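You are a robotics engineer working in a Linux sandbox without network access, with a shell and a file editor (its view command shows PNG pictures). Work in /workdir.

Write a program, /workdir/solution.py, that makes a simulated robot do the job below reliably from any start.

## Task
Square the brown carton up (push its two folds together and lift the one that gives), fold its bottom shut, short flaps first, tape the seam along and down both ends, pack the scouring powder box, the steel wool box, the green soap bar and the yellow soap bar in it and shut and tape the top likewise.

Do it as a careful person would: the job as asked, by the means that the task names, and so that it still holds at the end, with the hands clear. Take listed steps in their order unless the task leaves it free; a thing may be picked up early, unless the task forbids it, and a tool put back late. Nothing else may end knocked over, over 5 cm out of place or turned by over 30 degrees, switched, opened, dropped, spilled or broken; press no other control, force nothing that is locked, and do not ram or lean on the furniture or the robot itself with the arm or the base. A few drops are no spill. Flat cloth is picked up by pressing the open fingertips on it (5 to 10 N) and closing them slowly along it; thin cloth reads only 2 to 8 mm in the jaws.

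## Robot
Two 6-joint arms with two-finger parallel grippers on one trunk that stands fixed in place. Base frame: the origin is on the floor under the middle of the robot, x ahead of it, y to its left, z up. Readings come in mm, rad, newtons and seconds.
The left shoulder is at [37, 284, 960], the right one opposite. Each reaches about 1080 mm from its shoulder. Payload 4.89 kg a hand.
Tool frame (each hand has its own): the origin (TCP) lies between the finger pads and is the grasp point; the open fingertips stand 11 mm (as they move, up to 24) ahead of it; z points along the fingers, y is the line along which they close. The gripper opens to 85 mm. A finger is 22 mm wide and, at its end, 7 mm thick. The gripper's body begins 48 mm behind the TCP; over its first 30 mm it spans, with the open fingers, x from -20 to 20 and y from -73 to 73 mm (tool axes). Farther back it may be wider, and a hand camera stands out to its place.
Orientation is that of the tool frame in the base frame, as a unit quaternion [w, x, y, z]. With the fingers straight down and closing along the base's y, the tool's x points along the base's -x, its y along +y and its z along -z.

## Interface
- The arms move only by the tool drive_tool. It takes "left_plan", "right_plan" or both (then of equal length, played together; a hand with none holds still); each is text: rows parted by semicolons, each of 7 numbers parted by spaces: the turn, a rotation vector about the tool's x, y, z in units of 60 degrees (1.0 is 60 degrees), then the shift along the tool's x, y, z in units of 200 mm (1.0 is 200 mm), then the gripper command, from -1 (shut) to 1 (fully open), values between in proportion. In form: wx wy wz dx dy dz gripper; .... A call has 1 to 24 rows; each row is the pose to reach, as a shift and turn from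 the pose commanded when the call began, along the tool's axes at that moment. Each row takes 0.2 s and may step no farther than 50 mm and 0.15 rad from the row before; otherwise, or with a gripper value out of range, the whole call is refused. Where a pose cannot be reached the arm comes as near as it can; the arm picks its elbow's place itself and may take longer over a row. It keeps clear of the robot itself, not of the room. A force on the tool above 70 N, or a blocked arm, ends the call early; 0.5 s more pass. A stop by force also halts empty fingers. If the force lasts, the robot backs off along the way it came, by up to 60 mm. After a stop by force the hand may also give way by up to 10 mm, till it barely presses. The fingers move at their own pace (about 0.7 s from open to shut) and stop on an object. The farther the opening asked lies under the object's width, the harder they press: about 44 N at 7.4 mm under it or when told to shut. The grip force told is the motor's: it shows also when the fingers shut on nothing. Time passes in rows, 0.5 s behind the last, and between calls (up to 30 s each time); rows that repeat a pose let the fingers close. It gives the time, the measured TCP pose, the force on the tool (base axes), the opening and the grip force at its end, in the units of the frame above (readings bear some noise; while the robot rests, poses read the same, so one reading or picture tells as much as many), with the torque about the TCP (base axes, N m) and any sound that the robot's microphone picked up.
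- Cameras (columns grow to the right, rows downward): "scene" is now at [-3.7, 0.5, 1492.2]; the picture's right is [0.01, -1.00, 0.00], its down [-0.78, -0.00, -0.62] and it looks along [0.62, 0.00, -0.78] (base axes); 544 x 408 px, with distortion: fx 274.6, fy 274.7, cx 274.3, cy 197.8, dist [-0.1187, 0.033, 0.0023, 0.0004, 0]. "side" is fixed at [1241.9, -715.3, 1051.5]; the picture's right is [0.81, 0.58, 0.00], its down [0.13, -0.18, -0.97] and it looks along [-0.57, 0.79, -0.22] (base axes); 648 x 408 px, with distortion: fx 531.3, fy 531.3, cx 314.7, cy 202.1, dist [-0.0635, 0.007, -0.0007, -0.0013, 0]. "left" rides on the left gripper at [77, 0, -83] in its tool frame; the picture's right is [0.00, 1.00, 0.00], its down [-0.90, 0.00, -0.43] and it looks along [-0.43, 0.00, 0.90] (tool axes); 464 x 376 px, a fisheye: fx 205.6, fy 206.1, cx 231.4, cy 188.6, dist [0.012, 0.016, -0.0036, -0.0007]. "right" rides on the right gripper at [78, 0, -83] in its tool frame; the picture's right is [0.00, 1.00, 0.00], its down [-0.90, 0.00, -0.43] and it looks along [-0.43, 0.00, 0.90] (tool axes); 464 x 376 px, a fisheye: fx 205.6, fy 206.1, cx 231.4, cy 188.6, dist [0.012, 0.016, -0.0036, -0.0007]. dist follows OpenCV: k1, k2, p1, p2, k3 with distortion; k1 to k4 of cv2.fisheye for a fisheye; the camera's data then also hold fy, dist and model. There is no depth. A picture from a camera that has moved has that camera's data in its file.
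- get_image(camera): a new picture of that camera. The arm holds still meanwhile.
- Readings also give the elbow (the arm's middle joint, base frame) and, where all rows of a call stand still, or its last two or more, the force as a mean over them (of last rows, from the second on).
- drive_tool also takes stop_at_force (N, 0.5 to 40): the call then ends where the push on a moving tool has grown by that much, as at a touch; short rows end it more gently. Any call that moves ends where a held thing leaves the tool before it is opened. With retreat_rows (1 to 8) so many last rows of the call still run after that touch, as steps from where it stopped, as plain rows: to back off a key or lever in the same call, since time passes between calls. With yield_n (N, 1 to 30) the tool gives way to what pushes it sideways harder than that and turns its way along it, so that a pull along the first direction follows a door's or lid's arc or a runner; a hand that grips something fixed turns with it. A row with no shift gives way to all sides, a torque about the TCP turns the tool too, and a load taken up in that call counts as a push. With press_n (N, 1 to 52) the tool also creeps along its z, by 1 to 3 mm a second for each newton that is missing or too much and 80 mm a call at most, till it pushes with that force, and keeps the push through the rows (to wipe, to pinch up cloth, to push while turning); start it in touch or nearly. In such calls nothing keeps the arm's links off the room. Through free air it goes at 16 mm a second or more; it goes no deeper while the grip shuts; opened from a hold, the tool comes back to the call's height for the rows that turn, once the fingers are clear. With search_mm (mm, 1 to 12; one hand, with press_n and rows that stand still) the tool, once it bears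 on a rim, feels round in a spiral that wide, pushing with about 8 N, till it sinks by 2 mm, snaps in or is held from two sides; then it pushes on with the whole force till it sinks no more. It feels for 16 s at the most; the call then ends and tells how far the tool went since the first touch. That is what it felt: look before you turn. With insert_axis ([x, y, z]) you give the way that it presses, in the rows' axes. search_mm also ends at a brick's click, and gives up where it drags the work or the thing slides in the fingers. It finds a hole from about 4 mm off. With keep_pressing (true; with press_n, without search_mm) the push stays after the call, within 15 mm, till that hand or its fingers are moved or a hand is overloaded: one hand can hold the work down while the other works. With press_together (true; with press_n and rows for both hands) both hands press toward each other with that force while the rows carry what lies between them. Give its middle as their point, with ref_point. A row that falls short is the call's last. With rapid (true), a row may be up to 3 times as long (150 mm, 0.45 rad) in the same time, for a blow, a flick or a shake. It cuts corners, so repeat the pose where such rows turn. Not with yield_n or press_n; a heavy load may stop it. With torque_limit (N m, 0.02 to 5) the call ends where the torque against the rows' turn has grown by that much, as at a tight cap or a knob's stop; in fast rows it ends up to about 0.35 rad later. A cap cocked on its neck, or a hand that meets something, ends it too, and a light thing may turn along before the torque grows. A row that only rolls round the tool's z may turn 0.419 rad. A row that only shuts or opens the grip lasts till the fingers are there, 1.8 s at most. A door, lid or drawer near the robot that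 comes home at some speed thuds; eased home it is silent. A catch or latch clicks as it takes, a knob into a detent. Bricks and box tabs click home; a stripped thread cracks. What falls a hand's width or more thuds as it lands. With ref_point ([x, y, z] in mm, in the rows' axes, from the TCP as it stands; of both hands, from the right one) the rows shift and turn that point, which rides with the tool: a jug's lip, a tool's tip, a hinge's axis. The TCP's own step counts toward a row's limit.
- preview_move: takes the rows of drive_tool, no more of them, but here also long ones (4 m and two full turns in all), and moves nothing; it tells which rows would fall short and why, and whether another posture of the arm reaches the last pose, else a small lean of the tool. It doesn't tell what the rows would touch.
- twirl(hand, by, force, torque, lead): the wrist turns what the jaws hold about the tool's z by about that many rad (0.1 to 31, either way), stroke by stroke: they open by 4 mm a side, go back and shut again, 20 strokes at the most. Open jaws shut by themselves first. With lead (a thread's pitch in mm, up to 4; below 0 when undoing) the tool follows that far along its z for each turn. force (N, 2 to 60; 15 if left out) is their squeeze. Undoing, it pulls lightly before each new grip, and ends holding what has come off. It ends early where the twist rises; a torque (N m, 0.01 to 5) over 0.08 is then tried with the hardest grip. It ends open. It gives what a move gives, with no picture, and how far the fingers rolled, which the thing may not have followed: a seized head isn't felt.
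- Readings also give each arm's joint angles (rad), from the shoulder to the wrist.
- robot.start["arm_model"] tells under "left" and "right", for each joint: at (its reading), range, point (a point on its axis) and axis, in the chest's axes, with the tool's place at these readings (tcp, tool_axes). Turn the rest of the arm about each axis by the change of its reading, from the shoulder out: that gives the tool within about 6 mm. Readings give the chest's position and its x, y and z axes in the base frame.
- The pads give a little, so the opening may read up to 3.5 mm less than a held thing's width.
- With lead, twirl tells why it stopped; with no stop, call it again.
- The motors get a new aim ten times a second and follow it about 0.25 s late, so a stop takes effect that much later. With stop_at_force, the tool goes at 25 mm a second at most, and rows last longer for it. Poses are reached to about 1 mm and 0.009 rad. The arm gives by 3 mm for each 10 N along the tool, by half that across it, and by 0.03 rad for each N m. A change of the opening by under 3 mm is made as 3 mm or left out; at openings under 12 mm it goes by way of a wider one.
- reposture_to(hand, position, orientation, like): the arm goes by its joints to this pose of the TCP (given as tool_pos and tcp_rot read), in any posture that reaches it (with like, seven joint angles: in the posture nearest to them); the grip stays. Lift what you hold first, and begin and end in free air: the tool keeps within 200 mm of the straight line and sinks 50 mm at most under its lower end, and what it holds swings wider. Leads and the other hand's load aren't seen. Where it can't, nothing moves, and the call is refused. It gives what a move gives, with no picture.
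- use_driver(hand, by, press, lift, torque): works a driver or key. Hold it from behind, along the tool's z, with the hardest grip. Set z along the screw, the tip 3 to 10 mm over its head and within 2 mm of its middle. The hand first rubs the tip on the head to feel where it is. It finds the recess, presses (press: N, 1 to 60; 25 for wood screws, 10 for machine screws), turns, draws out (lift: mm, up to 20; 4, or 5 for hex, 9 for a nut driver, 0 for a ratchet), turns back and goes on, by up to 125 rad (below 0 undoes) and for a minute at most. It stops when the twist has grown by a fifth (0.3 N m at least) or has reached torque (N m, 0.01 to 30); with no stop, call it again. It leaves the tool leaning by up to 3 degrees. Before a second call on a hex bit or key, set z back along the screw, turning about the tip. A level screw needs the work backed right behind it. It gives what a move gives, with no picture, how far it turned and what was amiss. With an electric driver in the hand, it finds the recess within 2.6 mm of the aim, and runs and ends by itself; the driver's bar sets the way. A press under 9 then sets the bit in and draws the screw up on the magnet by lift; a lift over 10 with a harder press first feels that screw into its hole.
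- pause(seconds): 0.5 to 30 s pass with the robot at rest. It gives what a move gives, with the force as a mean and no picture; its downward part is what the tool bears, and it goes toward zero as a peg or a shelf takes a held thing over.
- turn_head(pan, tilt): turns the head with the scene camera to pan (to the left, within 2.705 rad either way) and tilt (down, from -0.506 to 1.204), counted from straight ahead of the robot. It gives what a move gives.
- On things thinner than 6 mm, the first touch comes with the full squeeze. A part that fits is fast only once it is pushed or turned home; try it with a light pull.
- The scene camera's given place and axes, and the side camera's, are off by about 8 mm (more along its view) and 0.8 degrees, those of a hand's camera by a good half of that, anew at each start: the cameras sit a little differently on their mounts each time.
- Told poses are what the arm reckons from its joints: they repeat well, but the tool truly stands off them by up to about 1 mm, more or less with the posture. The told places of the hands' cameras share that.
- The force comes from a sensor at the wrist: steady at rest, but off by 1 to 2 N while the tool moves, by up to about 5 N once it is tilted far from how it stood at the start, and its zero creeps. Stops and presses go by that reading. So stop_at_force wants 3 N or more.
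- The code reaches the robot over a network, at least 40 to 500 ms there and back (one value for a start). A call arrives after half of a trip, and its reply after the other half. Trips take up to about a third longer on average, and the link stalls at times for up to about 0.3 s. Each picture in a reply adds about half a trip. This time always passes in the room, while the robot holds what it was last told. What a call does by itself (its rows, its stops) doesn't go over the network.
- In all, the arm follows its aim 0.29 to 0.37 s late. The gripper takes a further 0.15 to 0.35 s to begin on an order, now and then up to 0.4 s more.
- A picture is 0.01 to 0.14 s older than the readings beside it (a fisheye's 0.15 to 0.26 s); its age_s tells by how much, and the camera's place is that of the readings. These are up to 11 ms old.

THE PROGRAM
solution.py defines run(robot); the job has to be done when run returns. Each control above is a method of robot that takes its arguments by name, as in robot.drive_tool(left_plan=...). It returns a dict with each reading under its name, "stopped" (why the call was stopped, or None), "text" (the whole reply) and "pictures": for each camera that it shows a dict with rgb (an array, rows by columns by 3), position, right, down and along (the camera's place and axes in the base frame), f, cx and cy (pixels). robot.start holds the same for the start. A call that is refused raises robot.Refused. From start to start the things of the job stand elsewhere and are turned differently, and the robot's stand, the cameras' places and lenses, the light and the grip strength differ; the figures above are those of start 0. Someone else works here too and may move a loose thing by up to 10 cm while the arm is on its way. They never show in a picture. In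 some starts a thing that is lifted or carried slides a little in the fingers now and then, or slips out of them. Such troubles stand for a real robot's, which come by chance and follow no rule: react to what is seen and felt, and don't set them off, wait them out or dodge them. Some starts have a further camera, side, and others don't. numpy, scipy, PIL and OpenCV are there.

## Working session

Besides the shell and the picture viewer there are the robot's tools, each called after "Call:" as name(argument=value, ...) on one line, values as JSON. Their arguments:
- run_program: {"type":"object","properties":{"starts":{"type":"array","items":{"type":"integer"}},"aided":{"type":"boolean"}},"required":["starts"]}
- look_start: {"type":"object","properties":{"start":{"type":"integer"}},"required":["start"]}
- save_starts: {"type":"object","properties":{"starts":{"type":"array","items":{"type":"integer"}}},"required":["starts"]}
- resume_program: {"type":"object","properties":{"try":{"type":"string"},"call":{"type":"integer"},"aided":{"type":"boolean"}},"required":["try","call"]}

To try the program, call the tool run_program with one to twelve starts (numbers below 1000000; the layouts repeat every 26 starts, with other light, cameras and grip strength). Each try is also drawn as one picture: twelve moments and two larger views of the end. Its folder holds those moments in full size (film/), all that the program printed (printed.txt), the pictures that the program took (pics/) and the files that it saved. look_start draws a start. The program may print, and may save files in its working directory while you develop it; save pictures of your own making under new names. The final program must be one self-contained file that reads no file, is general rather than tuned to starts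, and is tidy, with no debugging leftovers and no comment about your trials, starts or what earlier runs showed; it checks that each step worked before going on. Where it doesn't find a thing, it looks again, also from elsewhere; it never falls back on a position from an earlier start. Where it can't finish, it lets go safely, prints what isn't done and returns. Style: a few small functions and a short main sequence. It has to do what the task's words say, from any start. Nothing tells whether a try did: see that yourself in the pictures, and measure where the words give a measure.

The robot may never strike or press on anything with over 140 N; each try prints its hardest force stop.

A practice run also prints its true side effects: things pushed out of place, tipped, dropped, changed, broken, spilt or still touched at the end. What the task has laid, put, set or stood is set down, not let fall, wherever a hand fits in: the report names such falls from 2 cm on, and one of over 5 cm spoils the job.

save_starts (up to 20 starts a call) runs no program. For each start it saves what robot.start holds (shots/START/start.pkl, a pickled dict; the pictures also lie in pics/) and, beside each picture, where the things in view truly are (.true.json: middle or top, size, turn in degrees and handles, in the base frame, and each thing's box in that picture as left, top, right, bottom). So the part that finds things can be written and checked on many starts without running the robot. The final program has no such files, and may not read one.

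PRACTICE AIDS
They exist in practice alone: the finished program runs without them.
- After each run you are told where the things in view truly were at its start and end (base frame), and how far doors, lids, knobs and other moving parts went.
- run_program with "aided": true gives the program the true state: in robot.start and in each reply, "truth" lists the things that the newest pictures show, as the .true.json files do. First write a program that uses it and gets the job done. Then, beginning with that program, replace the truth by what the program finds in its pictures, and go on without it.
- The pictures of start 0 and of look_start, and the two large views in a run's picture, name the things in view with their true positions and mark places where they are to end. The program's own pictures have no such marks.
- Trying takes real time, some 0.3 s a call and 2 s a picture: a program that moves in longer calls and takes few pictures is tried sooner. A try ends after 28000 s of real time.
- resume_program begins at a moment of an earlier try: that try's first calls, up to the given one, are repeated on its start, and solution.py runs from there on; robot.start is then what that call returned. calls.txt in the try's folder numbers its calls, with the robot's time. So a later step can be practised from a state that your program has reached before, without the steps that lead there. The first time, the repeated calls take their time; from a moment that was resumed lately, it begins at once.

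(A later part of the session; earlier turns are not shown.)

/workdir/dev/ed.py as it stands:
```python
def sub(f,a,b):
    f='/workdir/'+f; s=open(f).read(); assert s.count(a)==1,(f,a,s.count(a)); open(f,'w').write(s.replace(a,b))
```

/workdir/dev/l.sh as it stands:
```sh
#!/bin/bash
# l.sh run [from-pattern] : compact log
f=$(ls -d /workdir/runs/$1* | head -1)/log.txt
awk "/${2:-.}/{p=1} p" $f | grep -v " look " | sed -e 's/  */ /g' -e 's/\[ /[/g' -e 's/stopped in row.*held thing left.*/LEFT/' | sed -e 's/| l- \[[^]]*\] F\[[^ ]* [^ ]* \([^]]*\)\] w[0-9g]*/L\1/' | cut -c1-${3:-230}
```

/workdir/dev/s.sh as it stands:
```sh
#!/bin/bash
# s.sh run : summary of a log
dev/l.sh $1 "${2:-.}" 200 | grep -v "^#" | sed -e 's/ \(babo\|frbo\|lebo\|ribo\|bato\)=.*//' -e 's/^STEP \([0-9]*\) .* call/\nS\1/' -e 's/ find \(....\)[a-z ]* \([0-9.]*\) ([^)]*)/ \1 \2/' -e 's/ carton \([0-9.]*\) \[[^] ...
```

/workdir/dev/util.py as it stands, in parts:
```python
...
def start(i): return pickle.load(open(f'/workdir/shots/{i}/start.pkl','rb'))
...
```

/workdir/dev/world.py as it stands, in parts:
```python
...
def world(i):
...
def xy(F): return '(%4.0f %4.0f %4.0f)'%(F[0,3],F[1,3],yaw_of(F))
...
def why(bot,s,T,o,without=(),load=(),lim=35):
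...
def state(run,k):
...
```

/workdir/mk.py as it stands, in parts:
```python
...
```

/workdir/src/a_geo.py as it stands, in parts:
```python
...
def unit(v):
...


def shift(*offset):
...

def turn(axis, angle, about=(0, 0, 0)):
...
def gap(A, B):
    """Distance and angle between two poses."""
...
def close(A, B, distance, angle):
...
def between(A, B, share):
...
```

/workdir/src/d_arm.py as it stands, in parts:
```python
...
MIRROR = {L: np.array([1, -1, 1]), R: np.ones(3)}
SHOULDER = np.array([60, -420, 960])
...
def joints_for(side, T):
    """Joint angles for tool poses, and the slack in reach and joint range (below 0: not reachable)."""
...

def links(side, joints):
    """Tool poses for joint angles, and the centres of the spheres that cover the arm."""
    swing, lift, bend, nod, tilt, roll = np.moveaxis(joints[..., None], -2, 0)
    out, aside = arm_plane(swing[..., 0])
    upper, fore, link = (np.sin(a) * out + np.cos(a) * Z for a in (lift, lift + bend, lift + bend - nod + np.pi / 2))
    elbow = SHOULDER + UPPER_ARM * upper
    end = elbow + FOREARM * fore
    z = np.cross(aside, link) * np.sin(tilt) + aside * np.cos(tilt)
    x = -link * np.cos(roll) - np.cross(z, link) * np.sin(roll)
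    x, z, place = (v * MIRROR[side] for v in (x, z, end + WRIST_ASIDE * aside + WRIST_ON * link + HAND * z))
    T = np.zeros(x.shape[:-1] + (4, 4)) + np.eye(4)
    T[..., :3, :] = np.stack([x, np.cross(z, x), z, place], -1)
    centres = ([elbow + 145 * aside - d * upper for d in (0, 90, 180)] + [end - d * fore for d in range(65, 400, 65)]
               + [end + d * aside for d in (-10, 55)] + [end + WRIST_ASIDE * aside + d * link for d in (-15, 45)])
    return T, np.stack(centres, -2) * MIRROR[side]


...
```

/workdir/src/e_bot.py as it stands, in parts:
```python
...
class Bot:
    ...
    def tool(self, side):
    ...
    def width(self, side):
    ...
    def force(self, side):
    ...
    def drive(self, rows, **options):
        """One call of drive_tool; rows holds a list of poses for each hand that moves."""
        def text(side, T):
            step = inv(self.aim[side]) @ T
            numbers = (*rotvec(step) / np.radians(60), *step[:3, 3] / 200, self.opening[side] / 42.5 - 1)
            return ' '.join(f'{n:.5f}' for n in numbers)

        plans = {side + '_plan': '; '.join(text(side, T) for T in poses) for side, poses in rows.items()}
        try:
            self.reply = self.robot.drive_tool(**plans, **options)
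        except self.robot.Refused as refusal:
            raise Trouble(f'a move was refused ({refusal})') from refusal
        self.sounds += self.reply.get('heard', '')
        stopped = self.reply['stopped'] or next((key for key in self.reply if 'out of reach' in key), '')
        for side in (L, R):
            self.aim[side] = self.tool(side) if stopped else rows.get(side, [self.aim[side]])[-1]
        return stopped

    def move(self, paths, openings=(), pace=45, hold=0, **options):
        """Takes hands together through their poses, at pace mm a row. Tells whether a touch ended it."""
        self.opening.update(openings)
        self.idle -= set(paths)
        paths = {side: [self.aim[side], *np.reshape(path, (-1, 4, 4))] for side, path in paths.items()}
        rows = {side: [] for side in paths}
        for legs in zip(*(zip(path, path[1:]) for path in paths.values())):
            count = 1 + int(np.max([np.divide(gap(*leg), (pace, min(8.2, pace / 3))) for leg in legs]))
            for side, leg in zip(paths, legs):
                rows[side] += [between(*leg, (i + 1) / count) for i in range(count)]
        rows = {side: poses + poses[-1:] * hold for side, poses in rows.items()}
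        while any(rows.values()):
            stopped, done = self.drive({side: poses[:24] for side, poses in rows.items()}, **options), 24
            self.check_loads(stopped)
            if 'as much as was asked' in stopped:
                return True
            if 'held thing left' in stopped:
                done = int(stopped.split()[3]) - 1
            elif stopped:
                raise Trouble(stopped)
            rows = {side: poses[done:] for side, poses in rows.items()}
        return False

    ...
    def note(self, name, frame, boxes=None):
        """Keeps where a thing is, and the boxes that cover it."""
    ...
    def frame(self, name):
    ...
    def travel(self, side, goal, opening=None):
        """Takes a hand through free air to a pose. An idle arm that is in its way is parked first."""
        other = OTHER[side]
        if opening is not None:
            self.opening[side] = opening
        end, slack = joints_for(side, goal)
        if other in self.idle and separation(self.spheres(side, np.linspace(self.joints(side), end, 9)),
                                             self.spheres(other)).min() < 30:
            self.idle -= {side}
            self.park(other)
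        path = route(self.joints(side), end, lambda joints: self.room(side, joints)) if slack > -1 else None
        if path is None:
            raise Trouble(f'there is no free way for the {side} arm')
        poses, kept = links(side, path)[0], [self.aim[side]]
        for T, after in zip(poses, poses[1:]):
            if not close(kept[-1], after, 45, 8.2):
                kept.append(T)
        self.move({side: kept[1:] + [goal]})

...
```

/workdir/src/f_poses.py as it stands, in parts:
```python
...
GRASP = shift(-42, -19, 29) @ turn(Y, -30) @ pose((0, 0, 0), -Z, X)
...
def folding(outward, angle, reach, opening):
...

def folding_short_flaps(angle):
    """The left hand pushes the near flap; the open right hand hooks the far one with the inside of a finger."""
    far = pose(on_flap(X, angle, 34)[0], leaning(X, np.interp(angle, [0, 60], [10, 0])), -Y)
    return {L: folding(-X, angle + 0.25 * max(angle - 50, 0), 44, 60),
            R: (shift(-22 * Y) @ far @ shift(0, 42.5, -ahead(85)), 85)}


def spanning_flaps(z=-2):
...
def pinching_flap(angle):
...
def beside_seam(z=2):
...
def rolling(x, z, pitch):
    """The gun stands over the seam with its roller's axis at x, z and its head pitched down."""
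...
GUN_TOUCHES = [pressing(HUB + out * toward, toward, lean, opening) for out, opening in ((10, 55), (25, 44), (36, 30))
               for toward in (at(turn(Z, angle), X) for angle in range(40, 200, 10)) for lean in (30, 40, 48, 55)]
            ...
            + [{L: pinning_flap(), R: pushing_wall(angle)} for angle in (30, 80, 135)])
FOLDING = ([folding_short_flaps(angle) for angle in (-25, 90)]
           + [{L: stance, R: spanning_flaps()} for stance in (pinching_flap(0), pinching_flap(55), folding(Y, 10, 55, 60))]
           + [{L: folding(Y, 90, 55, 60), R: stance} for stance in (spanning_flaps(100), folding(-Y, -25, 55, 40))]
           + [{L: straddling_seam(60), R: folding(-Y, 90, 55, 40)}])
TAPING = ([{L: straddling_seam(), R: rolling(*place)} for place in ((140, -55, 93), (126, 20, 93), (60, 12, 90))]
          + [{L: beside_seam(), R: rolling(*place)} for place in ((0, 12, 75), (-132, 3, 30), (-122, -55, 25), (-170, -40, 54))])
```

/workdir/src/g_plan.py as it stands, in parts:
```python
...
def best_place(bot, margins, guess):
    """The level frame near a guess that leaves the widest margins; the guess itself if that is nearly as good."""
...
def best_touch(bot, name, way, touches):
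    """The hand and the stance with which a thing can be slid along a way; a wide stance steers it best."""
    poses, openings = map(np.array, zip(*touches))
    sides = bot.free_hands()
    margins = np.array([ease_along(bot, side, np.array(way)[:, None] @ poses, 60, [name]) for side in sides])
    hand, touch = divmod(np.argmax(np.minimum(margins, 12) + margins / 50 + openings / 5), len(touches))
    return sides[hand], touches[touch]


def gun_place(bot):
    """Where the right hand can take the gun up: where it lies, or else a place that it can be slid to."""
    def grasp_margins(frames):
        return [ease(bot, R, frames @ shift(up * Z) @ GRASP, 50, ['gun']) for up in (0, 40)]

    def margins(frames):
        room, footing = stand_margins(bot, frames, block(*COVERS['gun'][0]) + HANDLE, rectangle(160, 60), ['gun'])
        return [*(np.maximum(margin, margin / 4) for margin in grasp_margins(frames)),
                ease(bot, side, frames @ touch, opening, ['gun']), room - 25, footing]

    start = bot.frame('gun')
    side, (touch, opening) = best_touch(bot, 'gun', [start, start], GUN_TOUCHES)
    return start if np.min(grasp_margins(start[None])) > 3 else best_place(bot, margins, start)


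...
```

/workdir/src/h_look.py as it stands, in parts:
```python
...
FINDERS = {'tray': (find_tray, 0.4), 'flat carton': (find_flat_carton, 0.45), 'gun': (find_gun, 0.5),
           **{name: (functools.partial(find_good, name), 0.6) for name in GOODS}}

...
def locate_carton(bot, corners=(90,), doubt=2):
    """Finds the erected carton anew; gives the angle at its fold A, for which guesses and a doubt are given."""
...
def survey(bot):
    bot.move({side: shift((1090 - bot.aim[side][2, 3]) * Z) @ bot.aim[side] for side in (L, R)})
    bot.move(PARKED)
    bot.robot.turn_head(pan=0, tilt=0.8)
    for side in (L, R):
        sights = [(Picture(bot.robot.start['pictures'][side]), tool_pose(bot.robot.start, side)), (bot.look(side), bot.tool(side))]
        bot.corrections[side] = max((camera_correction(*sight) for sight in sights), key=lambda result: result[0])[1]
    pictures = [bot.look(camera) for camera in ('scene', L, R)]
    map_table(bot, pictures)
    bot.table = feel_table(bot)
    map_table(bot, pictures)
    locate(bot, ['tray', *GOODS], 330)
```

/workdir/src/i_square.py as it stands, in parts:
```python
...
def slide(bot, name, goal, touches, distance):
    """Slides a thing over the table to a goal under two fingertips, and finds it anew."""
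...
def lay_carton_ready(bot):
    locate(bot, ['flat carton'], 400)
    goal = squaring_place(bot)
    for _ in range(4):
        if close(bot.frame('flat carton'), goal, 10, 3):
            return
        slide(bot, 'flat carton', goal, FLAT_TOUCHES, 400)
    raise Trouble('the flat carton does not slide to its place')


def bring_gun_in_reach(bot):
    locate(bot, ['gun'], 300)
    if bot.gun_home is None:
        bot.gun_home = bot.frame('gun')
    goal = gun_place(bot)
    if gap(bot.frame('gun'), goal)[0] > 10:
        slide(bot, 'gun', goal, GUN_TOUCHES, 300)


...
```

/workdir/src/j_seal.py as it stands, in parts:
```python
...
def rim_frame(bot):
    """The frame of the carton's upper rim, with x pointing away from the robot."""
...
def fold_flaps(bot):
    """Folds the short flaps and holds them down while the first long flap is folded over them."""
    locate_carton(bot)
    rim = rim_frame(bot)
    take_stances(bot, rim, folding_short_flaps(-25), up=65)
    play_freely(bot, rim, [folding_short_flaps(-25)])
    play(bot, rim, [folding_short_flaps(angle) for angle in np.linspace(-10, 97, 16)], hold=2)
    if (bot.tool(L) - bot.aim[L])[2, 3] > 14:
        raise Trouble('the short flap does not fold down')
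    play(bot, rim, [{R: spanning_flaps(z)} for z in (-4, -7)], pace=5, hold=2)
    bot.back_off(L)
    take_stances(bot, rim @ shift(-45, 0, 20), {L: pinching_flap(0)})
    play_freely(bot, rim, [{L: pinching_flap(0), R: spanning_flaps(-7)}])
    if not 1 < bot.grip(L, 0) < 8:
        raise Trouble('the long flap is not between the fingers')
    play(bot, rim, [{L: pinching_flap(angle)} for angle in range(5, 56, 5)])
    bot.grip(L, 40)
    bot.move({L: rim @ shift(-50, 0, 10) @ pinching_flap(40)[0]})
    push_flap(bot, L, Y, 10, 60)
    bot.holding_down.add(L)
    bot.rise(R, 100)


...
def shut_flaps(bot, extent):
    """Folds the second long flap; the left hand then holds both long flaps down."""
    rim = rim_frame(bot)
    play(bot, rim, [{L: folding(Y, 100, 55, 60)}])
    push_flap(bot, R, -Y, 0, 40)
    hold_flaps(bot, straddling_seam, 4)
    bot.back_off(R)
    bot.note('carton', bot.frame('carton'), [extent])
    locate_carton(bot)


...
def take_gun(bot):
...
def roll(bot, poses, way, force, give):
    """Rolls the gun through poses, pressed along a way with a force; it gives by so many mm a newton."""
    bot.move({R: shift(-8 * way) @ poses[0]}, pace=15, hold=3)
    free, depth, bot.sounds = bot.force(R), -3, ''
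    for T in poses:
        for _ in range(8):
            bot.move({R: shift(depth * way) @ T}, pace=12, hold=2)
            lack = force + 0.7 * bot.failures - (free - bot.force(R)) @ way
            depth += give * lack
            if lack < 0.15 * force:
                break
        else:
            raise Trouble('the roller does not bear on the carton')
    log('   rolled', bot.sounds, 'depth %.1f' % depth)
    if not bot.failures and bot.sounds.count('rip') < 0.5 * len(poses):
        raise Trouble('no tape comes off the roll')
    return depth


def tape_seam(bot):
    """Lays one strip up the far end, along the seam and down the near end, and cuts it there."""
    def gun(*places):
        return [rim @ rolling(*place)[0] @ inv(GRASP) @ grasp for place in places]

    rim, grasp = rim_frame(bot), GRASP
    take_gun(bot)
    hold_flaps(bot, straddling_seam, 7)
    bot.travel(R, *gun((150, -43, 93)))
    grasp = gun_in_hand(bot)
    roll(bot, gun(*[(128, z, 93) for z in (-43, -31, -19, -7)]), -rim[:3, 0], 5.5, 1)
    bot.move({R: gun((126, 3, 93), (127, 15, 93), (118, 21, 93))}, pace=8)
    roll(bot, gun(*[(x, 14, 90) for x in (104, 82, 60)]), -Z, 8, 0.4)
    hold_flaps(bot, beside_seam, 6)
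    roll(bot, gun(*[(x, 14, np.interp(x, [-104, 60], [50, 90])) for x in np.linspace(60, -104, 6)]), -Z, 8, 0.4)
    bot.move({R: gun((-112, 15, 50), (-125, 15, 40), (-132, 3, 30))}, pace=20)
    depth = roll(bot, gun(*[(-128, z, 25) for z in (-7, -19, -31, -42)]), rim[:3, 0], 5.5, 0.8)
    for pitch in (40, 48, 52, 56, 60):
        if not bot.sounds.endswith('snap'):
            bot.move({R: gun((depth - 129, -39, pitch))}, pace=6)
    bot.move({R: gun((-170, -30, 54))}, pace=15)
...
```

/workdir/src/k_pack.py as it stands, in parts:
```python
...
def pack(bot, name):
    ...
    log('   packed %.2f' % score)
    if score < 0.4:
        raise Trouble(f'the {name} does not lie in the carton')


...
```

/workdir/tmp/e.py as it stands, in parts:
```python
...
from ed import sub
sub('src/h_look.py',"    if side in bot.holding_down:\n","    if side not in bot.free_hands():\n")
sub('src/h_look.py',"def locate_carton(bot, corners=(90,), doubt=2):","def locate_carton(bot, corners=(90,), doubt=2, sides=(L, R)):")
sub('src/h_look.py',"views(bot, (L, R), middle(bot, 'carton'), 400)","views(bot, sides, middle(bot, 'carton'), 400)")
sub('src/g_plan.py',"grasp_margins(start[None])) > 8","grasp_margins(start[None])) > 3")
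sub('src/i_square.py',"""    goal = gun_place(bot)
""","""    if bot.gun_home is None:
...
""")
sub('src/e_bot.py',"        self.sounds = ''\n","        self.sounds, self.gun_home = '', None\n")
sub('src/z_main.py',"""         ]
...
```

```bash
cd /workdir && cat > /tmp/p.py <<'EOF'
exec(open('/workdir/dev/ed.py').read())
sub('src/d_arm.py','''def links(side, joints):''','''def in_reach(side, T):
    """A tool pose, leaned toward the shoulder by the few degrees that the arm may need to reach it."""
    axis = np.cross(Z, SHOULDER * MIRROR[side] - T[:3, 3])
    leaned = np.array([turn(axis, angle, T[:3, 3]) @ T for angle in range(15)])
    return leaned[np.argmax(joints_for(side, leaned)[1] > 0)]


def links(side, joints):''')
sub('src/e_bot.py','''        paths = {side: [self.aim[side], *np.reshape(path, (-1, 4, 4))] for side, path in paths.items()}
''','''        paths = {side: [self.aim[side]] + [in_reach(side, T) for T in np.reshape(path, (-1, 4, 4))]
                 for side, path in paths.items()}
''')
sub('src/e_bot.py','''        end, slack = joints_for(side, goal)
''','''        end, slack = joints_for(side, in_reach(side, goal))
''')
sub('src/e_bot.py','''        """One call of drive_tool; rows holds a list of poses for each hand that moves."""
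''','''        """Plays a list of poses for each hand that moves. After a stop, a hand that holds flaps presses anew."""
''')
sub('src/e_bot.py','''        for side in (L, R):
            self.aim[side] = self.tool(side) if stopped else rows.get(side, [self.aim[side]])[-1]
        return stopped
''','''        pressing_rows = {side: [self.aim[side]] for side in self.holding_down - set(rows)}
        for side in (L, R):
            self.aim[side] = self.tool(side) if stopped else rows.get(side, [self.aim[side]])[-1]
        if stopped and pressing_rows:
            self.drive(pressing_rows)
        return stopped
''')
sub('src/f_poses.py','''FOLDING = ([folding_short_flaps(angle) for angle in (-25, 90)]
           + [{L: stance, R: spanning_flaps()} for stance in (pinching_flap(0), pinching_flap(55), folding(Y, 10, 55, 60))]
''','''FOLDING = ([folding_short_flaps(-25, 40), folding_short_flaps(-25), folding_short_flaps(90)]
           + [{L: stance, R: spanning_flaps()}
              for stance in (pinching_flap(0), pinching_flap(55), folding(Y, 10, 55, 60))]
''')
sub('src/f_poses.py','''def folding_short_flaps(angle):''','''def folding_short_flaps(angle, up=0):''')
sub('src/f_poses.py','''R: (shift(-22 * Y) @ far''','''R: (shift(0, -22, up) @ far''')
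sub('src/f_poses.py','''          + [{L: beside_seam(), R: rolling(*place)} for place in ((0, 12, 75), (-132, 3, 30), (-122, -55, 25), (-170, -40, 54))])''','''          + [{L: beside_seam(), R: rolling(*place)}
             for place in ((0, 12, 75), (-132, 3, 30), (-122, -55, 25), (-170, -40, 54))])''')
sub('src/j_seal.py','''    bot.note('carton', bot.frame('carton'), [extent])
    locate_carton(bot)
''','''    bot.note('carton', bot.frame('carton'), [extent])
''')
sub('src/j_seal.py','''    free, depth, bot.sounds = bot.force(R), -3, ''
''','''    free, width, depth, bot.sounds = bot.force(R), bot.width(R), -3, ''
''')
sub('src/j_seal.py','''            lack = force + 0.7 * bot.failures - (free - bot.force(R)) @ way
            depth += give * lack
            if lack < 0.15 * force:
                break
        else:
            raise Trouble''','''            lack = force + 0.4 * bot.failures - (free - bot.force(R)) @ way
            pried = bot.width(R) > width + 1
            depth += -1 if pried else give * lack
            if pried or lack < 0.15 * force:
                break
        if lack > 0.5 * force:
            raise Trouble''')
sub('src/j_seal.py','''    rim, grasp = rim_frame(bot), GRASP
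    take_gun(bot)''','''    locate_carton(bot)
    rim, grasp = rim_frame(bot), GRASP
    take_gun(bot)''')
sub('src/j_seal.py','''    roll(bot, gun(*[(128, z, 93) for z in (-43, -31, -19, -7)]), -rim[:3, 0], 5.5, 1)
''','''    depth = roll(bot, gun(*[(132, z, 93) for z in (-43, -31, -19, -7)]), -rim[:3, 0], 5.5, 1)
    rim = rim @ shift(np.clip(18 - depth, -8, 8) * X)
''')
sub('src/h_look.py','''(functools.partial(find_good, name), 0.6)''','''(functools.partial(find_good, name), 0.5)''')
sub('src/k_pack.py','''    if score < 0.4:''','''    if score < 0.25:''')
sub('src/i_square.py','''    goal = gun_place(bot)
    if gap(bot.frame('gun'), goal)[0] > 10:
        slide(bot, 'gun', goal, GUN_TOUCHES, 300)
''','''    for _ in range(4):
        goal = gun_place(bot)
        if close(bot.frame('gun'), goal, 10, 5):
            return
        slide(bot, 'gun', goal, GUN_TOUCHES, 300)
''')
sub('src/g_plan.py','''    return start if np.min(grasp_margins(start[None])) > 3 else best_place(bot, margins, start)
''','''    if np.min(grasp_margins(start[None])) > 3:
        return start
    if opening < 50:  # a narrow touch at the rim of the roll can only pull it straight
        return start @ shift(-25 * unit(touch[:3, 2] * (1, 1, 0)))
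    return best_place(bot, margins, start)
''')
EOF
python3 /tmp/p.py && ./mk.py && cat > /tmp/t.py <<'EOF'
exec(open('/workdir/dev/world.py').read())
def log(*a,**k): print(*a)
for run in ('053_start6','053_start34'):
    bot=state(run,2); print(run, xy(bot.frame('gun')))
    for it in range(4):
        g=gun_place(bot)
        way=[between(bot.frame('gun'),g,s) for s in np.linspace(0,1,5)]
        side,(t,o)=best_touch(bot,'gun',way,GUN_TOUCHES)
        print(' ->',xy(g),side,o,why(bot,side,way[0]@t,o,['gun']),'|',why(bot,side,way[-1]@t,o,['gun']),'| grasp',why(bot,R,g@GRASP,50,['gun']))
        if close(g,bot.frame('gun'),10,5): break
        bot.note('gun',g)
EOF
python3 /tmp/t.py
```

```text
053_start6 (1102    2   80)
 -> (1077    6   80) left 30 sl18 table:33#16 leaflet:28#28 | sl42 table:33#16 leaflet:26#28 flat car:35#16 | grasp sl-119 flat car:28#5
 -> (1053   10   80) left 44 sl23 | sl47 | grasp sl-96 flat car:28#5
 -> (1016 -116   64) left 44 sl47 | sl25 | grasp sl8 flat car:32#5
 -> (1016 -116   64) right 55 sl58 | sl58 | grasp sl8 flat car:32#5
053_start34 (1039  170  101)
 -> ( 954  134   78) left 55 sl51 | sl125 | grasp sl-41 flat car:31#5
 -> ( 954  134   78) left 55 sl120 | sl120 | grasp sl-41 flat car:31#5
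```

```bash
cd /workdir && cat > /tmp/p.py <<'EOF'
exec(open('/workdir/dev/ed.py').read())
sub('src/g_plan.py','if opening < 50:','if opening < 40:')
sub('src/g_plan.py','shift(-25 * unit','shift(-35 * unit')
sub('src/g_plan.py','openings / 5','openings / 2.5')
EOF
python3 /tmp/p.py && ./mk.py && python3 /tmp/t.py
```

```text
053_start6 (1102    2   80)
 -> (1067    7   80) left 30 sl18 table:33#16 leaflet:28#28 | sl52 table:33#16 leaflet:25#28 flat car:30#16 | grasp sl-109 flat car:28#5
 -> (1020 -101   69) left 55 sl16 | sl13 | grasp sl-10 flat car:34#7
 -> (1033 -144   54) right 55 sl45 | sl44 | grasp sl18 flat car:34#7
 -> (1033 -144   54) right 55 sl44 | sl44 | grasp sl18 flat car:34#7
053_start34 (1039  170  101)
 -> ( 954  134   78) left 55 sl51 | sl125 | grasp sl-41 flat car:31#5
 -> ( 954  134   78) left 55 sl120 | sl120 | grasp sl-41 flat car:31#5
```

Call:
run_program(starts=[6,34,37,41], aided=true)

```text
start 6: the program ran to its end; ended at 367 s after 136 calls; force stops 0; side effects: none; picture: runs/054_start6/film.png
truly, at the start (base frame, mm): brown carton middle [711.0, -17.0, 743.0], turned -1.0 degrees; scouring powder box middle [423.0, 109.0, 765.0], turned -4.0 degrees; brown carton inside top [710.0, -62.0, 820.0], turned -1.0 degrees; steel wool box middle [523.0, 104.0, 764.0], turned 0.0 degrees; green soap bar middle [417.0, -15.0, 761.0], turned -1.0 degrees; yellow soap bar middle [517.0, -20.0, 761.0], turned -6.0 degrees; brown carton left bottom flap middle [674.0, -101.0, 750.0], turned to 0.0 degrees (shut 90.0, open 0.0); brown carton front bottom flap middle [709.0, -106.0, 743.0], turned to 0.0 degrees (shut 90.0, open 0.0); checked towel middle [542.0, 427.0, 767.0], its own corners [[455.0, 474.0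, 743.0], [550.0, 416.0, 742.0], [641.0, 377.0, 743.0], [522.0, 514.0, 743.0]], 23% lying open; carton leaflet middle [904.0, 352.0, 874.0], turned -7.0 degrees; brown carton left top flap middle [678.0, 69.0, 750.0], turned to 0.0 degrees (shut 90.0, open 0.0); brown carton front top flap middle [713.0, 72.0, 743.0], turned to 0.0 degrees (shut 90.0, open 0.0); brown carton back bottom flap middle [859.0, -109.0, 753.0], turned to 0.0 degrees (shut 90.0, open 0.0); brown carton left wall middle [676.0, -16.0, 750.0], turned to 2.0 degrees (shut 90.0, open 0.0); brown carton right bottom flap middle [894.0, -106.0, 746.0], turned to -0.0 degrees (shut 90.0, open 0.0); blue tray middle [470.0, 44.0, 748.0], turned -3.0 degrees
truly, at the end (base frame, mm): brown carton middle [696.0, -104.0, 868.0], turned -27.0 degrees; scouring powder box middle [423.0, 109.0, 765.0], turned -4.0 degrees; brown carton inside top [732.0, -36.0, 913.0], turned -27.0 degrees; steel wool box middle [523.0, 104.0, 764.0], turned 0.0 degrees; green soap bar middle [417.0, -15.0, 761.0], turned -1.0 degrees; yellow soap bar middle [517.0, -20.0, 761.0], turned -6.0 degrees; brown carton front bottom flap middle [696.0, -104.0, 957.0], turned to -0.0 degrees (shut 90.0, open 0.0); brown carton left bottom flap middle [635.0, 15.0, 953.0], turned to 0.0 degrees (shut 90.0, open 0.0); brown carton back bottom flap middle [771.0, 31.0, 957.0], turned to 0.4 degrees (shut 90.0, open 0.0); brown carton back wall middle [771.0, 31.0, 868.0], turned to 91.7 degrees (shut 90.0, open 0.0); brown carton right bottom flap middle [833.0, -88.0, 953.0], turned to 0.0 degrees (shut 90.0, open 0.0); carton leaflet middle [904.0, 352.0, 874.0], turned -7.0 degrees; red tape gun middle [1142.0, 2.0, 771.0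], turned 77.0 degrees; brown carton right wall middle [833.0, -88.0, 868.0], turned to 88.3 degrees (shut 90.0, open 0.0); brown carton left wall middle [634.0, 15.0, 868.0], turned to 88.3 degrees (shut 90.0, open 0.0); brown carton back top flap middle [771.0, 30.0, 779.0], turned to 0.7 degrees (shut 90.0, open 0.0)
truly, parts that move: brown carton left bottom flap turns from 90 (shut) to 0 (open) degrees: 0 at the start, 0 to 0 on the way, 0 at the end; brown carton front bottom flap turns from 90 (shut) to 0 (open) degrees: 0 at the start, 0 to 0 on the way, -0 at the end; brown carton left top flap turns from 90 (shut) to 0 (open) degrees: 0 at the start, 0 to 0 on the way, 0 at the end; brown carton front top flap turns from 90 (shut) to 0 (open) degrees: 0 at the start, 0 to 0.6 on the way, 0.5 at the end; brown carton back bottom flap turns from 90 (shut) to 0 (open) degrees: 0 at the start, 0 to 0.5 on the way, 0.4 at the end; brown carton left wall turns from 90 (shut) to 0 (open) degrees: 2 at the start, 2 to 135 on the way, 88.3 at the end; brown carton right bottom flap turns from 90 (shut) to 0 (open) degrees: -0 at the start, -0.1 to -0 on the way, 0 at the end; brown carton back top flap turns from 90 (shut) to 0 (open) degrees: 0 at the start, 0 to 0.7 on the way, 0.7 at the end
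   RETRY 130 bring_gun_in_reach there is no free way for the left arm
   RETRY 132 bring_gun_in_reach there is no free way for the left arm
   RETRY 134 bring_gun_in_reach there is no free way for the left arm
   RETRY 136 bring_gun_in_reach there is no free way for the left arm
FAILED step 5 bring the tape gun in reach call 136 there is no free way for the left arm bot.travel(side, shift(up * Z) @ frame @ T, opening)

start 34: the program ran to its end; ended at 642 s after 263 calls; force stops 0; side effects: none; picture: runs/054_start34/film.png
truly, at the start (base frame, mm): brown carton middle [707.0, 99.0, 750.0], turned -9.0 degrees; scouring powder box middle [354.0, 205.0, 771.0], turned 2.0 degrees; brown carton inside top [701.0, 54.0, 826.0], turned -9.0 degrees; steel wool box middle [454.0, 211.0, 770.0], turned 6.0 degrees; green soap bar middle [361.0, 82.0, 767.0], turned 5.0 degrees; yellow soap bar middle [461.0, 87.0, 767.0], turned 0.0 degrees; checked towel middle [439.0, 519.0, 773.0], its own corners [[345.0, 552.0, 749.0], [449.0, 509.0, 749.0], [544.0, 485.0, 749.0], [405.0, 601.0, 749.0]], 23% lying open; blue tray middle [407.0, 146.0, 754.0], turned 3.0 degrees; brown carton left top flap middle [685.0, 188.0, 756.0], turned to 0.0 degrees (shut 90.0, open 0.0); brown carton front top flap middle [721.0, 186.0, 750.0], turned to 0.0 degrees (shut 90.0, open 0.0); brown carton left wall middle [673.0, 104.0, 756.0], turned to 2.0 degrees (shut 90.0, open 0.0); brown carton left bottom flap middle [660.0, 20.0, 756.0], turned to 0.0 degrees (shut 90.0, open 0.0); carton leaflet middle [817.0, 464.0, 880.0], turned 4.0 degrees; brown carton front bottom flap middle [694.0, 11.0, 750.0], turned to 0.0 degrees (shut 90.0, open 0.0)
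truly, at the end (base frame, mm): brown carton middle [645.0, 44.0, 800.0], turned 144.0 degrees; scouring powder box middle [354.0, 205.0, 771.0], turned 2.0 degrees; brown carton inside top [690.0, 106.0, 756.0], turned 144.0 degrees; steel wool box middle [454.0, 211.0, 770.0], turned 6.0 degrees; green soap bar middle [361.0, 82.0, 767.0], turned 5.0 degrees; yellow soap bar middle [461.0, 87.0, 767.0], turned 0.0 degrees; brown carton right top flap middle [598.0, 173.0, 885.0], turned to 0.0 degrees (shut 90.0, open 0.0); brown carton front top flap middle [646.0, 45.0, 889.0], turned to 1.5 degrees (shut 90.0, open 0.0); brown carton back top flap middle [732.0, 170.0, 889.0], turned to 1.3 degrees (shut 90.0, open 0.0); brown carton right wall middle [598.0, 173.0, 800.0], turned to 88.5 degrees (shut 90.0, open 0.0); brown carton right bottom flap middle [629.0, 151.0, 753.0], turned to 89.9 degrees (shut 90.0, open 0.0); brown carton back wall middle [732.0, 170.0, 800.0], turned to 91.5 degrees (shut 90.0, open 0.0); brown carton left top flap middle [779.0, 41.0, 885.0], turned to 0.0 degrees (shut 90.0, open 0.0); blue tray middle [407.0, 146.0, 754.0], turned 3.0 degrees; brown carton front bottom flap middle [667.0, 75.0, 750.0], turned to 90.2 degrees (shut 90.0, open 0.0); brown carton back bottom flap middle [710.0, 139.0, 750.0], turned to 90.2 degrees (shut 90.0, open 0.0)
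truly, parts that move: brown carton left top flap turns from 90 (shut) to 0 (open) degrees: 0 at the start, 0 to 0 on the way, 0 at the end; brown carton front top flap turns from 90 (shut) to 0 (open) degrees: 0 at the start, 0 to 3.2 on the way, 1.5 at the end; brown carton left wall turns from 90 (shut) to 0 (open) degrees: 2 at the start, 2 to 135 on the way, 88.5 at the end; brown carton left bottom flap turns from 90 (shut) to 0 (open) degrees: 0 at the start, 0 to 102.4 on the way, 89.9 at the end; brown carton front bottom flap turns from 90 (shut) to 0 (open) degrees: 0 at the start, 0 to 90.3 on the way, 90.2 at the end; brown carton back top flap turns from 90 (shut) to 0 (open) degrees: 0 at the start, -0.5 to 1.7 on the way, 1.3 at the end; brown carton back wall turns from 90 (shut) to 0 (open) degrees: 178 at the start, 45 to 178 on the way, 91.5 at the end; brown carton back bottom flap turns from 90 (shut) to 0 (open) degrees: 0 at the start, -0.2 to 90.4 on the way, 90.2 at the end
   RETRY 238 pack the scouring powder box is no longer where it was
   RETRY 248 pack the scouring powder box is not to be seen
   RETRY 257 pack the scouring powder box is not to be seen
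   RETRY 263 pack the scouring powder box is not to be seen
FAILED step 11 pack the scouring powder box call 263 the scouring powder box is not to be seen locate(bot, [name], 300)

start 37: the program ran to its end; ended at 793 s after 349 calls; force stops 0; side effects: carton back bottom is still touched; tape gun is still touched; picture: runs/054_start37/film.png
truly, at the start (base frame, mm): brown carton middle [717.0, 66.0, 746.0], turned 2.0 degrees; scouring powder box middle [410.0, 181.0, 767.0], turned -5.0 degrees; brown carton inside top [718.0, 21.0, 822.0], turned 2.0 degrees; steel wool box middle [510.0, 174.0, 766.0], turned -1.0 degrees; green soap bar middle [401.0, 58.0, 763.0], turned -2.0 degrees; yellow soap bar middle [501.0, 51.0, 763.0], turned -7.0 degrees; blue tray middle [456.0, 116.0, 750.0], turned -4.0 degrees; brown carton left bottom flap middle [684.0, -20.0, 752.0], turned to 0.0 degrees (shut 90.0, open 0.0); checked towel middle [505.0, 469.0, 769.0], its own corners [[415.0, 510.0, 745.0], [514.0, 459.0, 745.0], [606.0, 426.0, 745.0], [479.0, 554.0, 745.0]], 23% lying open; brown carton left top flap middle [680.0, 150.0, 752.0], turned to 0.0 degrees (shut 90.0, open 0.0); brown carton front bottom flap middle [720.0, -23.0, 746.0], turned to 0.0 degrees (shut 90.0, open 0.0); brown carton front top flap middle [715.0, 154.0, 746.0], turned to 0.0 degrees (shut 90.0, open 0.0); brown carton left wall middle [682.0, 65.0, 752.0], turned to 2.0 degrees (shut 90.0, open 0.0)
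truly, at the end (base frame, mm): brown carton middle [358.0, -164.0, 869.0], turned -58.0 degrees; scouring powder box middle [392.0, 205.0, 767.0], turned 3.0 degrees; brown carton inside top [427.0, -124.0, 908.0], turned -58.0 degrees; steel wool box middle [492.0, 211.0, 766.0], turned 6.0 degrees; green soap bar middle [400.0, 81.0, 763.0], turned 6.0 degrees; yellow soap bar middle [482.0, 85.0, 763.0], turned -20.0 degrees; brown carton back bottom flap middle [518.0, -80.0, 938.0], turned to -35.0 degrees (shut 90.0, open 0.0); red tape gun middle [705.0, -130.0, 1016.0], turned -169.0 degrees; brown carton back wall middle [492.0, -90.0, 858.0], turned to 93.8 degrees (shut 90.0, open 0.0); brown carton left bottom flap middle [387.0, -62.0, 936.0], turned to 56.9 degrees (shut 90.0, open 0.0); brown carton right bottom flap middle [475.0, -194.0, 924.0], turned to 59.0 degrees (shut 90.0, open 0.0); brown carton left wall middle [366.0, -33.0, 871.0], turned to 86.2 degrees (shut 90.0, open 0.0); brown carton back top flap middle [509.0, -73.0, 780.0], turned to -47.2 degrees (shut 90.0, open 0.0); brown carton front bottom flap middle [366.0, -167.0, 957.0], turned to -1.3 degrees (shut 90.0, open 0.0); brown carton right wall middle [485.0, -221.0, 855.0], turned to 86.2 degrees (shut 90.0, open 0.0); brown carton left top flap middle [358.0, -31.0, 787.0], turned to 0.3 degrees (shut 90.0, open 0.0)
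truly, parts that move: brown carton left bottom flap turns from 90 (shut) to 0 (open) degrees: 0 at the start, 0 to 102.7 on the way, 56.9 at the end; brown carton left top flap turns from 90 (shut) to 0 (open) degrees: 0 at the start, -2.2 to 2.8 on the way, 0.3 at the end; brown carton front bottom flap turns from 90 (shut) to 0 (open) degrees: 0 at the start, -2 to 4.3 on the way, -1.3 at the end; brown carton front top flap turns from 90 (shut) to 0 (open) degrees: 0 at the start, 0 to 18.1 on the way, 6.1 at the end; brown carton left wall turns from 90 (shut) to 0 (open) degrees: 2 at the start, 2 to 135 on the way, 86.2 at the end; brown carton back bottom flap turns from 90 (shut) to 0 (open) degrees: 0 at the start, -43 to 14.4 on the way, -35 at the end; brown carton right bottom flap turns from 90 (shut) to 0 (open) degrees: -0 at the start, -1 to 100.2 on the way, 59 at the end; brown carton back wall turns from 90 (shut) to 0 (open) degrees: 178 at the start, 45 to 178 on the way, 93.8 at the end
   RETRY 44 square_carton the fingers did not come down beside the folds
   RETRY 173 tape_seam no tape comes off the roll
   RETRY 232 tape_seam the roller does not bear on the carton
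   RETRY 312 tape_seam the roller does not bear on the carton
   RETRY 349 tape_seam the roller does not bear on the carton
FAILED step 8 tape the bottom call 349 the roller does not bear on the carton File "solution.py", line 1426, in tape_seam

start 41: the program ran to its end; ended at 1025 s after 378 calls; force stops 0; side effects: green soap is still touched; picture: runs/054_start41/film.png
truly, at the start (base frame, mm): brown carton middle [702.0, 122.0, 742.0], turned -15.0 degrees; scouring powder box middle [377.0, 217.0, 763.0], turned -2.0 degrees; brown carton inside top [690.0, 79.0, 818.0], turned -15.0 degrees; steel wool box middle [477.0, 215.0, 762.0], turned 2.0 degrees; green soap bar middle [375.0, 93.0, 759.0], turned 1.0 degrees; yellow soap bar middle [475.0, 91.0, 759.0], turned -4.0 degrees; carton leaflet middle [818.0, 488.0, 873.0], turned 7.0 degrees; brown carton left bottom flap middle [646.0, 49.0, 748.0], turned to 0.0 degrees (shut 90.0, open 0.0); checked towel middle [440.0, 513.0, 765.0], its own corners [[345.0, 542.0, 741.0], [450.0, 503.0, 741.0], [546.0, 483.0, 741.0], [403.0, 594.0, 741.0]], 23% lying open; brown carton front bottom flap middle [679.0, 36.0, 742.0], turned to 0.0 degrees (shut 90.0, open 0.0); brown carton left wall middle [668.0, 131.0, 748.0], turned to 2.0 degrees (shut 90.0, open 0.0); brown carton left top flap middle [690.0, 213.0, 748.0], turned to 0.0 degrees (shut 90.0, open 0.0); blue tray middle [426.0, 154.0, 746.0], turned -1.0 degrees; brown carton back bottom flap middle [824.0, -3.0, 751.0], turned to 0.0 degrees (shut 90.0, open 0.0); brown carton front top flap middle [725.0, 207.0, 742.0], turned to 0.0 degrees (shut 90.0, open 0.0); brown carton right bottom flap middle [859.0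, -9.0, 744.0], turned to -0.0 degrees (shut 90.0, open 0.0)
truly, at the end (base frame, mm): brown carton middle [717.0, 166.0, 792.0], turned -27.0 degrees; scouring powder box middle [727.0, 75.0, 767.0], turned -118.0 degrees; brown carton inside top [682.0, 97.0, 748.0], turned -27.0 degrees; steel wool box middle [730.0, 71.0, 804.0], turned -117.0 degrees; green soap bar middle [650.0, 113.0, 795.0], turned -115.0 degrees; yellow soap bar middle [475.0, 91.0, 759.0], turned -4.0 degrees; brown carton left bottom flap middle [619.0, 130.0, 746.0], turned to 89.8 degrees (shut 90.0, open 0.0); brown carton front bottom flap middle [700.0, 132.0, 742.0], turned to 90.1 degrees (shut 90.0, open 0.0); brown carton left wall middle [585.0, 147.0, 792.0], turned to 88.0 degrees (shut 90.0, open 0.0); brown carton back wall middle [652.0, 26.0, 792.0], turned to 92.0 degrees (shut 90.0, open 0.0); brown carton back bottom flap middle [669.0, 60.0, 742.0], turned to 90.1 degrees (shut 90.0, open 0.0); brown carton left top flap middle [585.0, 146.0, 877.0], turned to 0.3 degrees (shut 90.0, open 0.0); brown carton front top flap middle [717.0, 165.0, 881.0], turned to 0.7 degrees (shut 90.0, open 0.0); brown carton back top flap middle [652.0, 27.0, 881.0], turned to 1.0 degrees (shut 90.0, open 0.0); brown carton right bottom flap middle [750.0, 62.0, 746.0], turned to 89.8 degrees (shut 90.0, open 0.0); brown carton right wall middle [784.0, 45.0, 792.0], turned to 88.0 degrees (shut 90.0, open 0.0)
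truly, parts that move: brown carton left bottom flap turns from 90 (shut) to 0 (open) degrees: 0 at the start, 0 to 101.8 on the way, 89.8 at the end; brown carton front bottom flap turns from 90 (shut) to 0 (open) degrees: 0 at the start, 0 to 90.3 on the way, 90.1 at the end; brown carton left wall turns from 90 (shut) to 0 (open) degrees: 2 at the start, 2 to 135 on the way, 88 at the end; brown carton left top flap turns from 90 (shut) to 0 (open) degrees: 0 at the start, 0 to 0.3 on the way, 0.3 at the end; brown carton back bottom flap turns from 90 (shut) to 0 (open) degrees: 0 at the start, -0.3 to 90.4 on the way, 90.1 at the end; brown carton front top flap turns from 90 (shut) to 0 (open) degrees: 0 at the start, -0.2 to 3 on the way, 0.7 at the end; brown carton right bottom flap turns from 90 (shut) to 0 (open) degrees: -0 at the start, -0 to 92.4 on the way, 89.8 at the end; brown carton back top flap turns from 90 (shut) to 0 (open) degrees: 0 at the start, -0.7 to 1.6 on the way, 1 at the end
   RETRY 291 pack the green soap bar does not go down into the carton
   RETRY 320 pack the green soap bar does not go down into the carton
   RETRY 349 pack the green soap bar does not go down into the carton
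   RETRY 378 pack the green soap bar does not go down into the carton
FAILED step 13 pack the green soap bar call 378 the green soap bar does not go down into the carton File "solution.py", line 1564, in perform
```

```bash
cd /workdir; dev/s.sh 054_start6 | cut -c1-900; dev/l.sh 054_start6 "STEP 2" 130 | awk '/STEP 3/{exit} {print}'
```

```text
 tray 0.73 e(-5 -5 -0.2); flat 0.54 e(-2 -8 -0.4); find gun 0.82 (1103 1 81.8); scou 0.73 e(-4 -4 -0.2); stee 0.59 e(-3 -7 -0.7); gree 0.67 e(-3 -7 0.9); yell 0.76 e(-3 -9 0.4); tray 0.69; flat 0.54 e(-5 -5 -0.7); find gun 0.82 (1101 1 80.7); scou 0.73 e(-4 -2 -0.5); stee 0.59 e(-4 -6 -3.5); gree 0.65 e(-4 -7 0.6); yell 0.77 e(-4 -7 1.6); tray 0.89 e(-3 2 -0.8); scou 0.94 e(1 1 -0.6); stee 0.42 e(-4 -2 0.1); gree 0.56 e(1 -8 -0.2); yell 0.82 e(-2 -2 -2.0); stee 0.44 e(-3 -2 1.0)
S1 16 t=40; flat 0.61 e(1 -3 0.3); flat 0.64 e(2 -1 0.2); flat 0.62 e(1 -3 0.7); flat 0.64 e(1 -2 0.2)
S2 41 t=95; find gun 0.68 (1111 10 80.5) e(0 6 -0.5); find gun 0.67 (1115 10 79.9) e(1 6 -0.1); find gun 0.75 (1122 10 78.8) e(2 7 -0.2); find gun 0.75 (1124 8 78.0) e(2 7 -0.0); find gun 0.66 (1134 3 76.7) e(-1 8 -0.3)
S3 72 t=152; flat 0.62 e(1 -2 0.2); C0.50 27.0 30.7 e [2 -0 -3]; C0.23 -5.4 90.9 e [-13 28 -70]; C0.46 70.9 90.9 e [-7 23 -3]; C0.55 92.9 90.9 e [-1 -0 1]; C0.56 93.1 90.9 e [-1 -0 1] 
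S4 104 t=256; C0.55 91.7 90.9 e [-1 -1 1]; C0.57 93.2 90.9 e [-1 -1 1]; hug 18 squeeze 9.1; C0.55 84.9 89.3 e [2 -4 1]; hug 29 squeeze 7.2; C0.56 88.6 88.3 e [4 1 1] 
S5 128 t=356; find gun 0.66 (1134 2 75.6) e(-1 7 -1.4); RETRY 130 bring_gun_in_reach there is no free way for the left arm; find gun 0.66 (1134 3 75.8) e(-1 8 -1.2); RETRY 132 bring_gun_in_reach there is no free way for the left arm; find gun 0.66 (1134 4 75.6) e(0 8 -1.4); RETRY 134 bring_gun_in_reach there is no free way for the left arm; find gun 0.65 (1134 3 76.0) e(-0 8 -1.0); RETRY 136 bring_gun_in_reach there is no free way for the left arm;FAILED step 5 bring the tape gun in reach call 136 there is no free way for the left arm bot.travel(side, shift(up * Z) @ frame @ T, opening);
STEP 2 draw the tape gun nearer call 41 t=95
#42 t=99 | r10 [469 -420 1089] F[-0.2 0.5 2.3] w85 
#43 t=104 | l16 [974 113 996] F[-0.6 -0.6 0.6] w85 
 find gun 0.68 (1111 10 80.5) e(0 6 -0.5)
#45 t=106 | l5 [1056 55 834] F[-0.1 -0.7 1.1] w30 
#46 t=108 | l1 [1056 55 818] F[-0.2 -1. 2.1] w30 touch 
#47 t=110 | l1 [1055 55 818] F[-2.5 0.1 7.2] w30 
#48 t=112 | l5 [1022 62 813] F[0.3 -0.5 1.7] w30 
#49 t=113 | l1 [1022 62 834] F[-0.4 -0.7 0.9] w30 
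#50 t=115 | l5 [984 122 997] F[-0.4 -0.6 0.4] w85 
 find gun 0.67 (1115 10 79.9) e(1 6 -0.1)
#52 t=118 | l5 [1062 56 834] F[-0.4 -0.8 1.2] w30 
#53 t=120 | l1 [1062 56 818] F[-0.3 -0.9 1.3] w30 touch 
#54 t=121 | l1 [1061 56 818] F[-3.4 0.1 8.3] w30 
#55 t=123 | l5 [1027 62 813] F[0.2 -0.6 0.8] w30 
#56 t=124 | l1 [1027 62 833] F[-0.3 -0.9 0.4] w30 
#57 t=127 | l4 [941 40 960] F[-0.1 -0.6 0.8] w85 
 find gun 0.75 (1122 10 78.8) e(2 7 -0.2)
#59 t=130 | l5 [1068 58 834] F[-0.3 -0.9 1.1] w30 
#60 t=132 | l1 [1068 58 818] F[-0.8 0.1 2.8] w30 touch 
#61 t=133 | l1 [1068 57 818] F[-3. 1.1 8.7] w31 
#62 t=135 | l5 [1034 64 813] F[-0.2 -0.5 0.9] w30 
#63 t=136 | l1 [1034 64 833] F[-0.1 -0.6 0.6] w30 
#64 t=139 | l4 [950 38 961] F[0.1 -0.6 0.7] w85 
 find gun 0.75 (1124 8 78.0) e(2 7 -0.0)
#66 t=142 | l5 [1072 56 834] F[-0.7 -0.7 1.5] w30 
#67 t=144 | l1 [1072 56 818] F[-1.7 -0.5 3.2] w30 touch 
#68 t=145 | l1 [1072 56 818] F[-3.3 0.6 8. ] w30 
#69 t=147 | l5 [1038 64 814] F[-0.1 -0.7 0.9] w30 
#70 t=148 | l1 [1038 64 833] F[-0.6 -0.9 0.5] w30 
#71 t=152 | l5 [965 130 968] F[-0.5 -0.4 1.2] w85 
 find gun 0.66 (1134 3 76.7) e(-1 8 -0.3)
```

```bash
cd /workdir && cat dev/show.py dev/dv.py; ls runs/054_start6 | head -50; python3 dev/show.py 054_start6 2 3 left:044@160,90,320,230 left:051@160,90,320,230 2>&1 | tail -3
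```

```text
import sys; sys.path.insert(0,'/workdir/dev')
from util import *
# usage: show.py run cols scale sel...   sel: cam:idx (idx python index or slice)
run=sys.argv[1]
if run=='last': run=sorted(glob.glob('/workdir/runs/*'))[-1]
else: run=sorted(glob.glob(f'/workdir/runs/{run}*'))[-1]
ims=[]
for s in sys.argv[4:]:
    cam,idx=s.split(':',1); crop=None
    if '@' in idx: idx,crop=idx.split('@'); crop=list(map(int,crop.split(',')))
    fs=sorted(glob.glob(f'{run}/film/*.png')) if cam=='film' else sorted(glob.glob(f'{run}/pics/*_{cam}.png'),key=lambda f:int(f.split('/')[-1].split('_')[0]))
    r=eval(f'fs[{idx}]'); r=r if isinstance(r,list) else [r]
    for f in r:
        im=np.array(Image.open(f).convert('RGB'))
        if crop: im=im[crop[1]:crop[3],crop[0]:crop[2]].copy()
        im=cv2.resize(im,None,fx=float(sys.argv[3]),fy=float(sys.argv[3]),interpolation=cv2.INTER_AREA if float(sys.argv[3])<1 else cv2.INTER_CUBIC)
        cv2.putText(im,f.split('/')[-1][:-4],(3,12),0,0.4,(0,255,255),1); ims.append(im)
sheet(ims,int(sys.argv[2]),'/workdir/tmp/a.png')
import sys,json,glob,pickle,time
sys.path.insert(0,'/workdir/dev')
from util import truth,start,loadpic,sheet,plane
for _f in sorted(glob.glob('/workdir/src/*.py')): exec(compile(open(_f).read(),_f,'exec'))
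np.set_printoptions(precision=2,suppress=True,linewidth=200)
def overlay(pic,faces,scale=2,crop=True,col=(0,255,255),im=None,pad=25):
    if im is None: im=cv2.resize(np.asarray(pic.data['rgb']),None,fx=scale,fy=scale,interpolation=cv2.INTER_CUBIC)
    counts=np.concatenate([np.ceil(norm(f-np.roll(f,-1,0),axis=1)/4)+1 for f in faces]).astype(int)
    P,_,M=edge_points(faces,counts); P=P[~hidden(P+2.5*unit(M-P),pic.eye,faces)]
    uv=pic.project(P); uv=(uv[(uv>0).all(1)]+.5)*scale-.5
    for u,v in uv: cv2.circle(im,(int(round(u)),int(round(v))),0 if scale<2 else 1,col,-1)
    if crop and len(uv):
        a=np.maximum(uv.min(0)-pad,0).astype(int); b=(uv.max(0)+pad).astype(int); im=im[a[1]:b[1],a[0]:b[0]]
    return im
def tool(r,s):
    T=shift(r[s+'_tool_pos']); T[:3,:3]=Rotation.from_quat(r[s+'_tcp_rot'],scalar_first=True).as_matrix(); return T
def fitsize(im,w,h):
    s=min(w/im.shape[1],h/im.shape[0]); return cv2.resize(im,None,fx=s,fy=s,interpolation=cv2.INTER_AREA if s<1 else cv2.INTER_CUBIC)
calls.txt
carton_087.pkl
carton_104.pkl
carton_108.pkl
carton_118.pkl
carton_128.pkl
film
film.png
log.txt
look_004_left.pkl
look_005_right.pkl
look_006_scene.pkl
look_007_left.pkl
look_008_right.pkl
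look_014_left.pkl
look_016_left.pkl
look_018_right.pkl
look_026_right.pkl
look_034_right.pkl
look_041_right.pkl
look_044_left.pkl
look_051_left.pkl
look_058_left.pkl
look_065_left.pkl
look_072_left.pkl
look_074_right.pkl
look_085_left.pkl
look_087_right.pkl
look_102_left.pkl
look_104_right.pkl
look_106_left.pkl
look_108_right.pkl
look_116_left.pkl
look_118_right.pkl
look_126_left.pkl
look_128_right.pkl
look_130_left.pkl
look_132_left.pkl
look_134_left.pkl
look_136_left.pkl
pics
printed.txt
solution.py
state_0.pkl
state_1.pkl
state_2.pkl
state_3.pkl
state_4.pkl
state_5.pkl
    fs[044]
       ^
SyntaxError: leading zeros in decimal integer literals are not permitted; use an 0o prefix for octal integers
```

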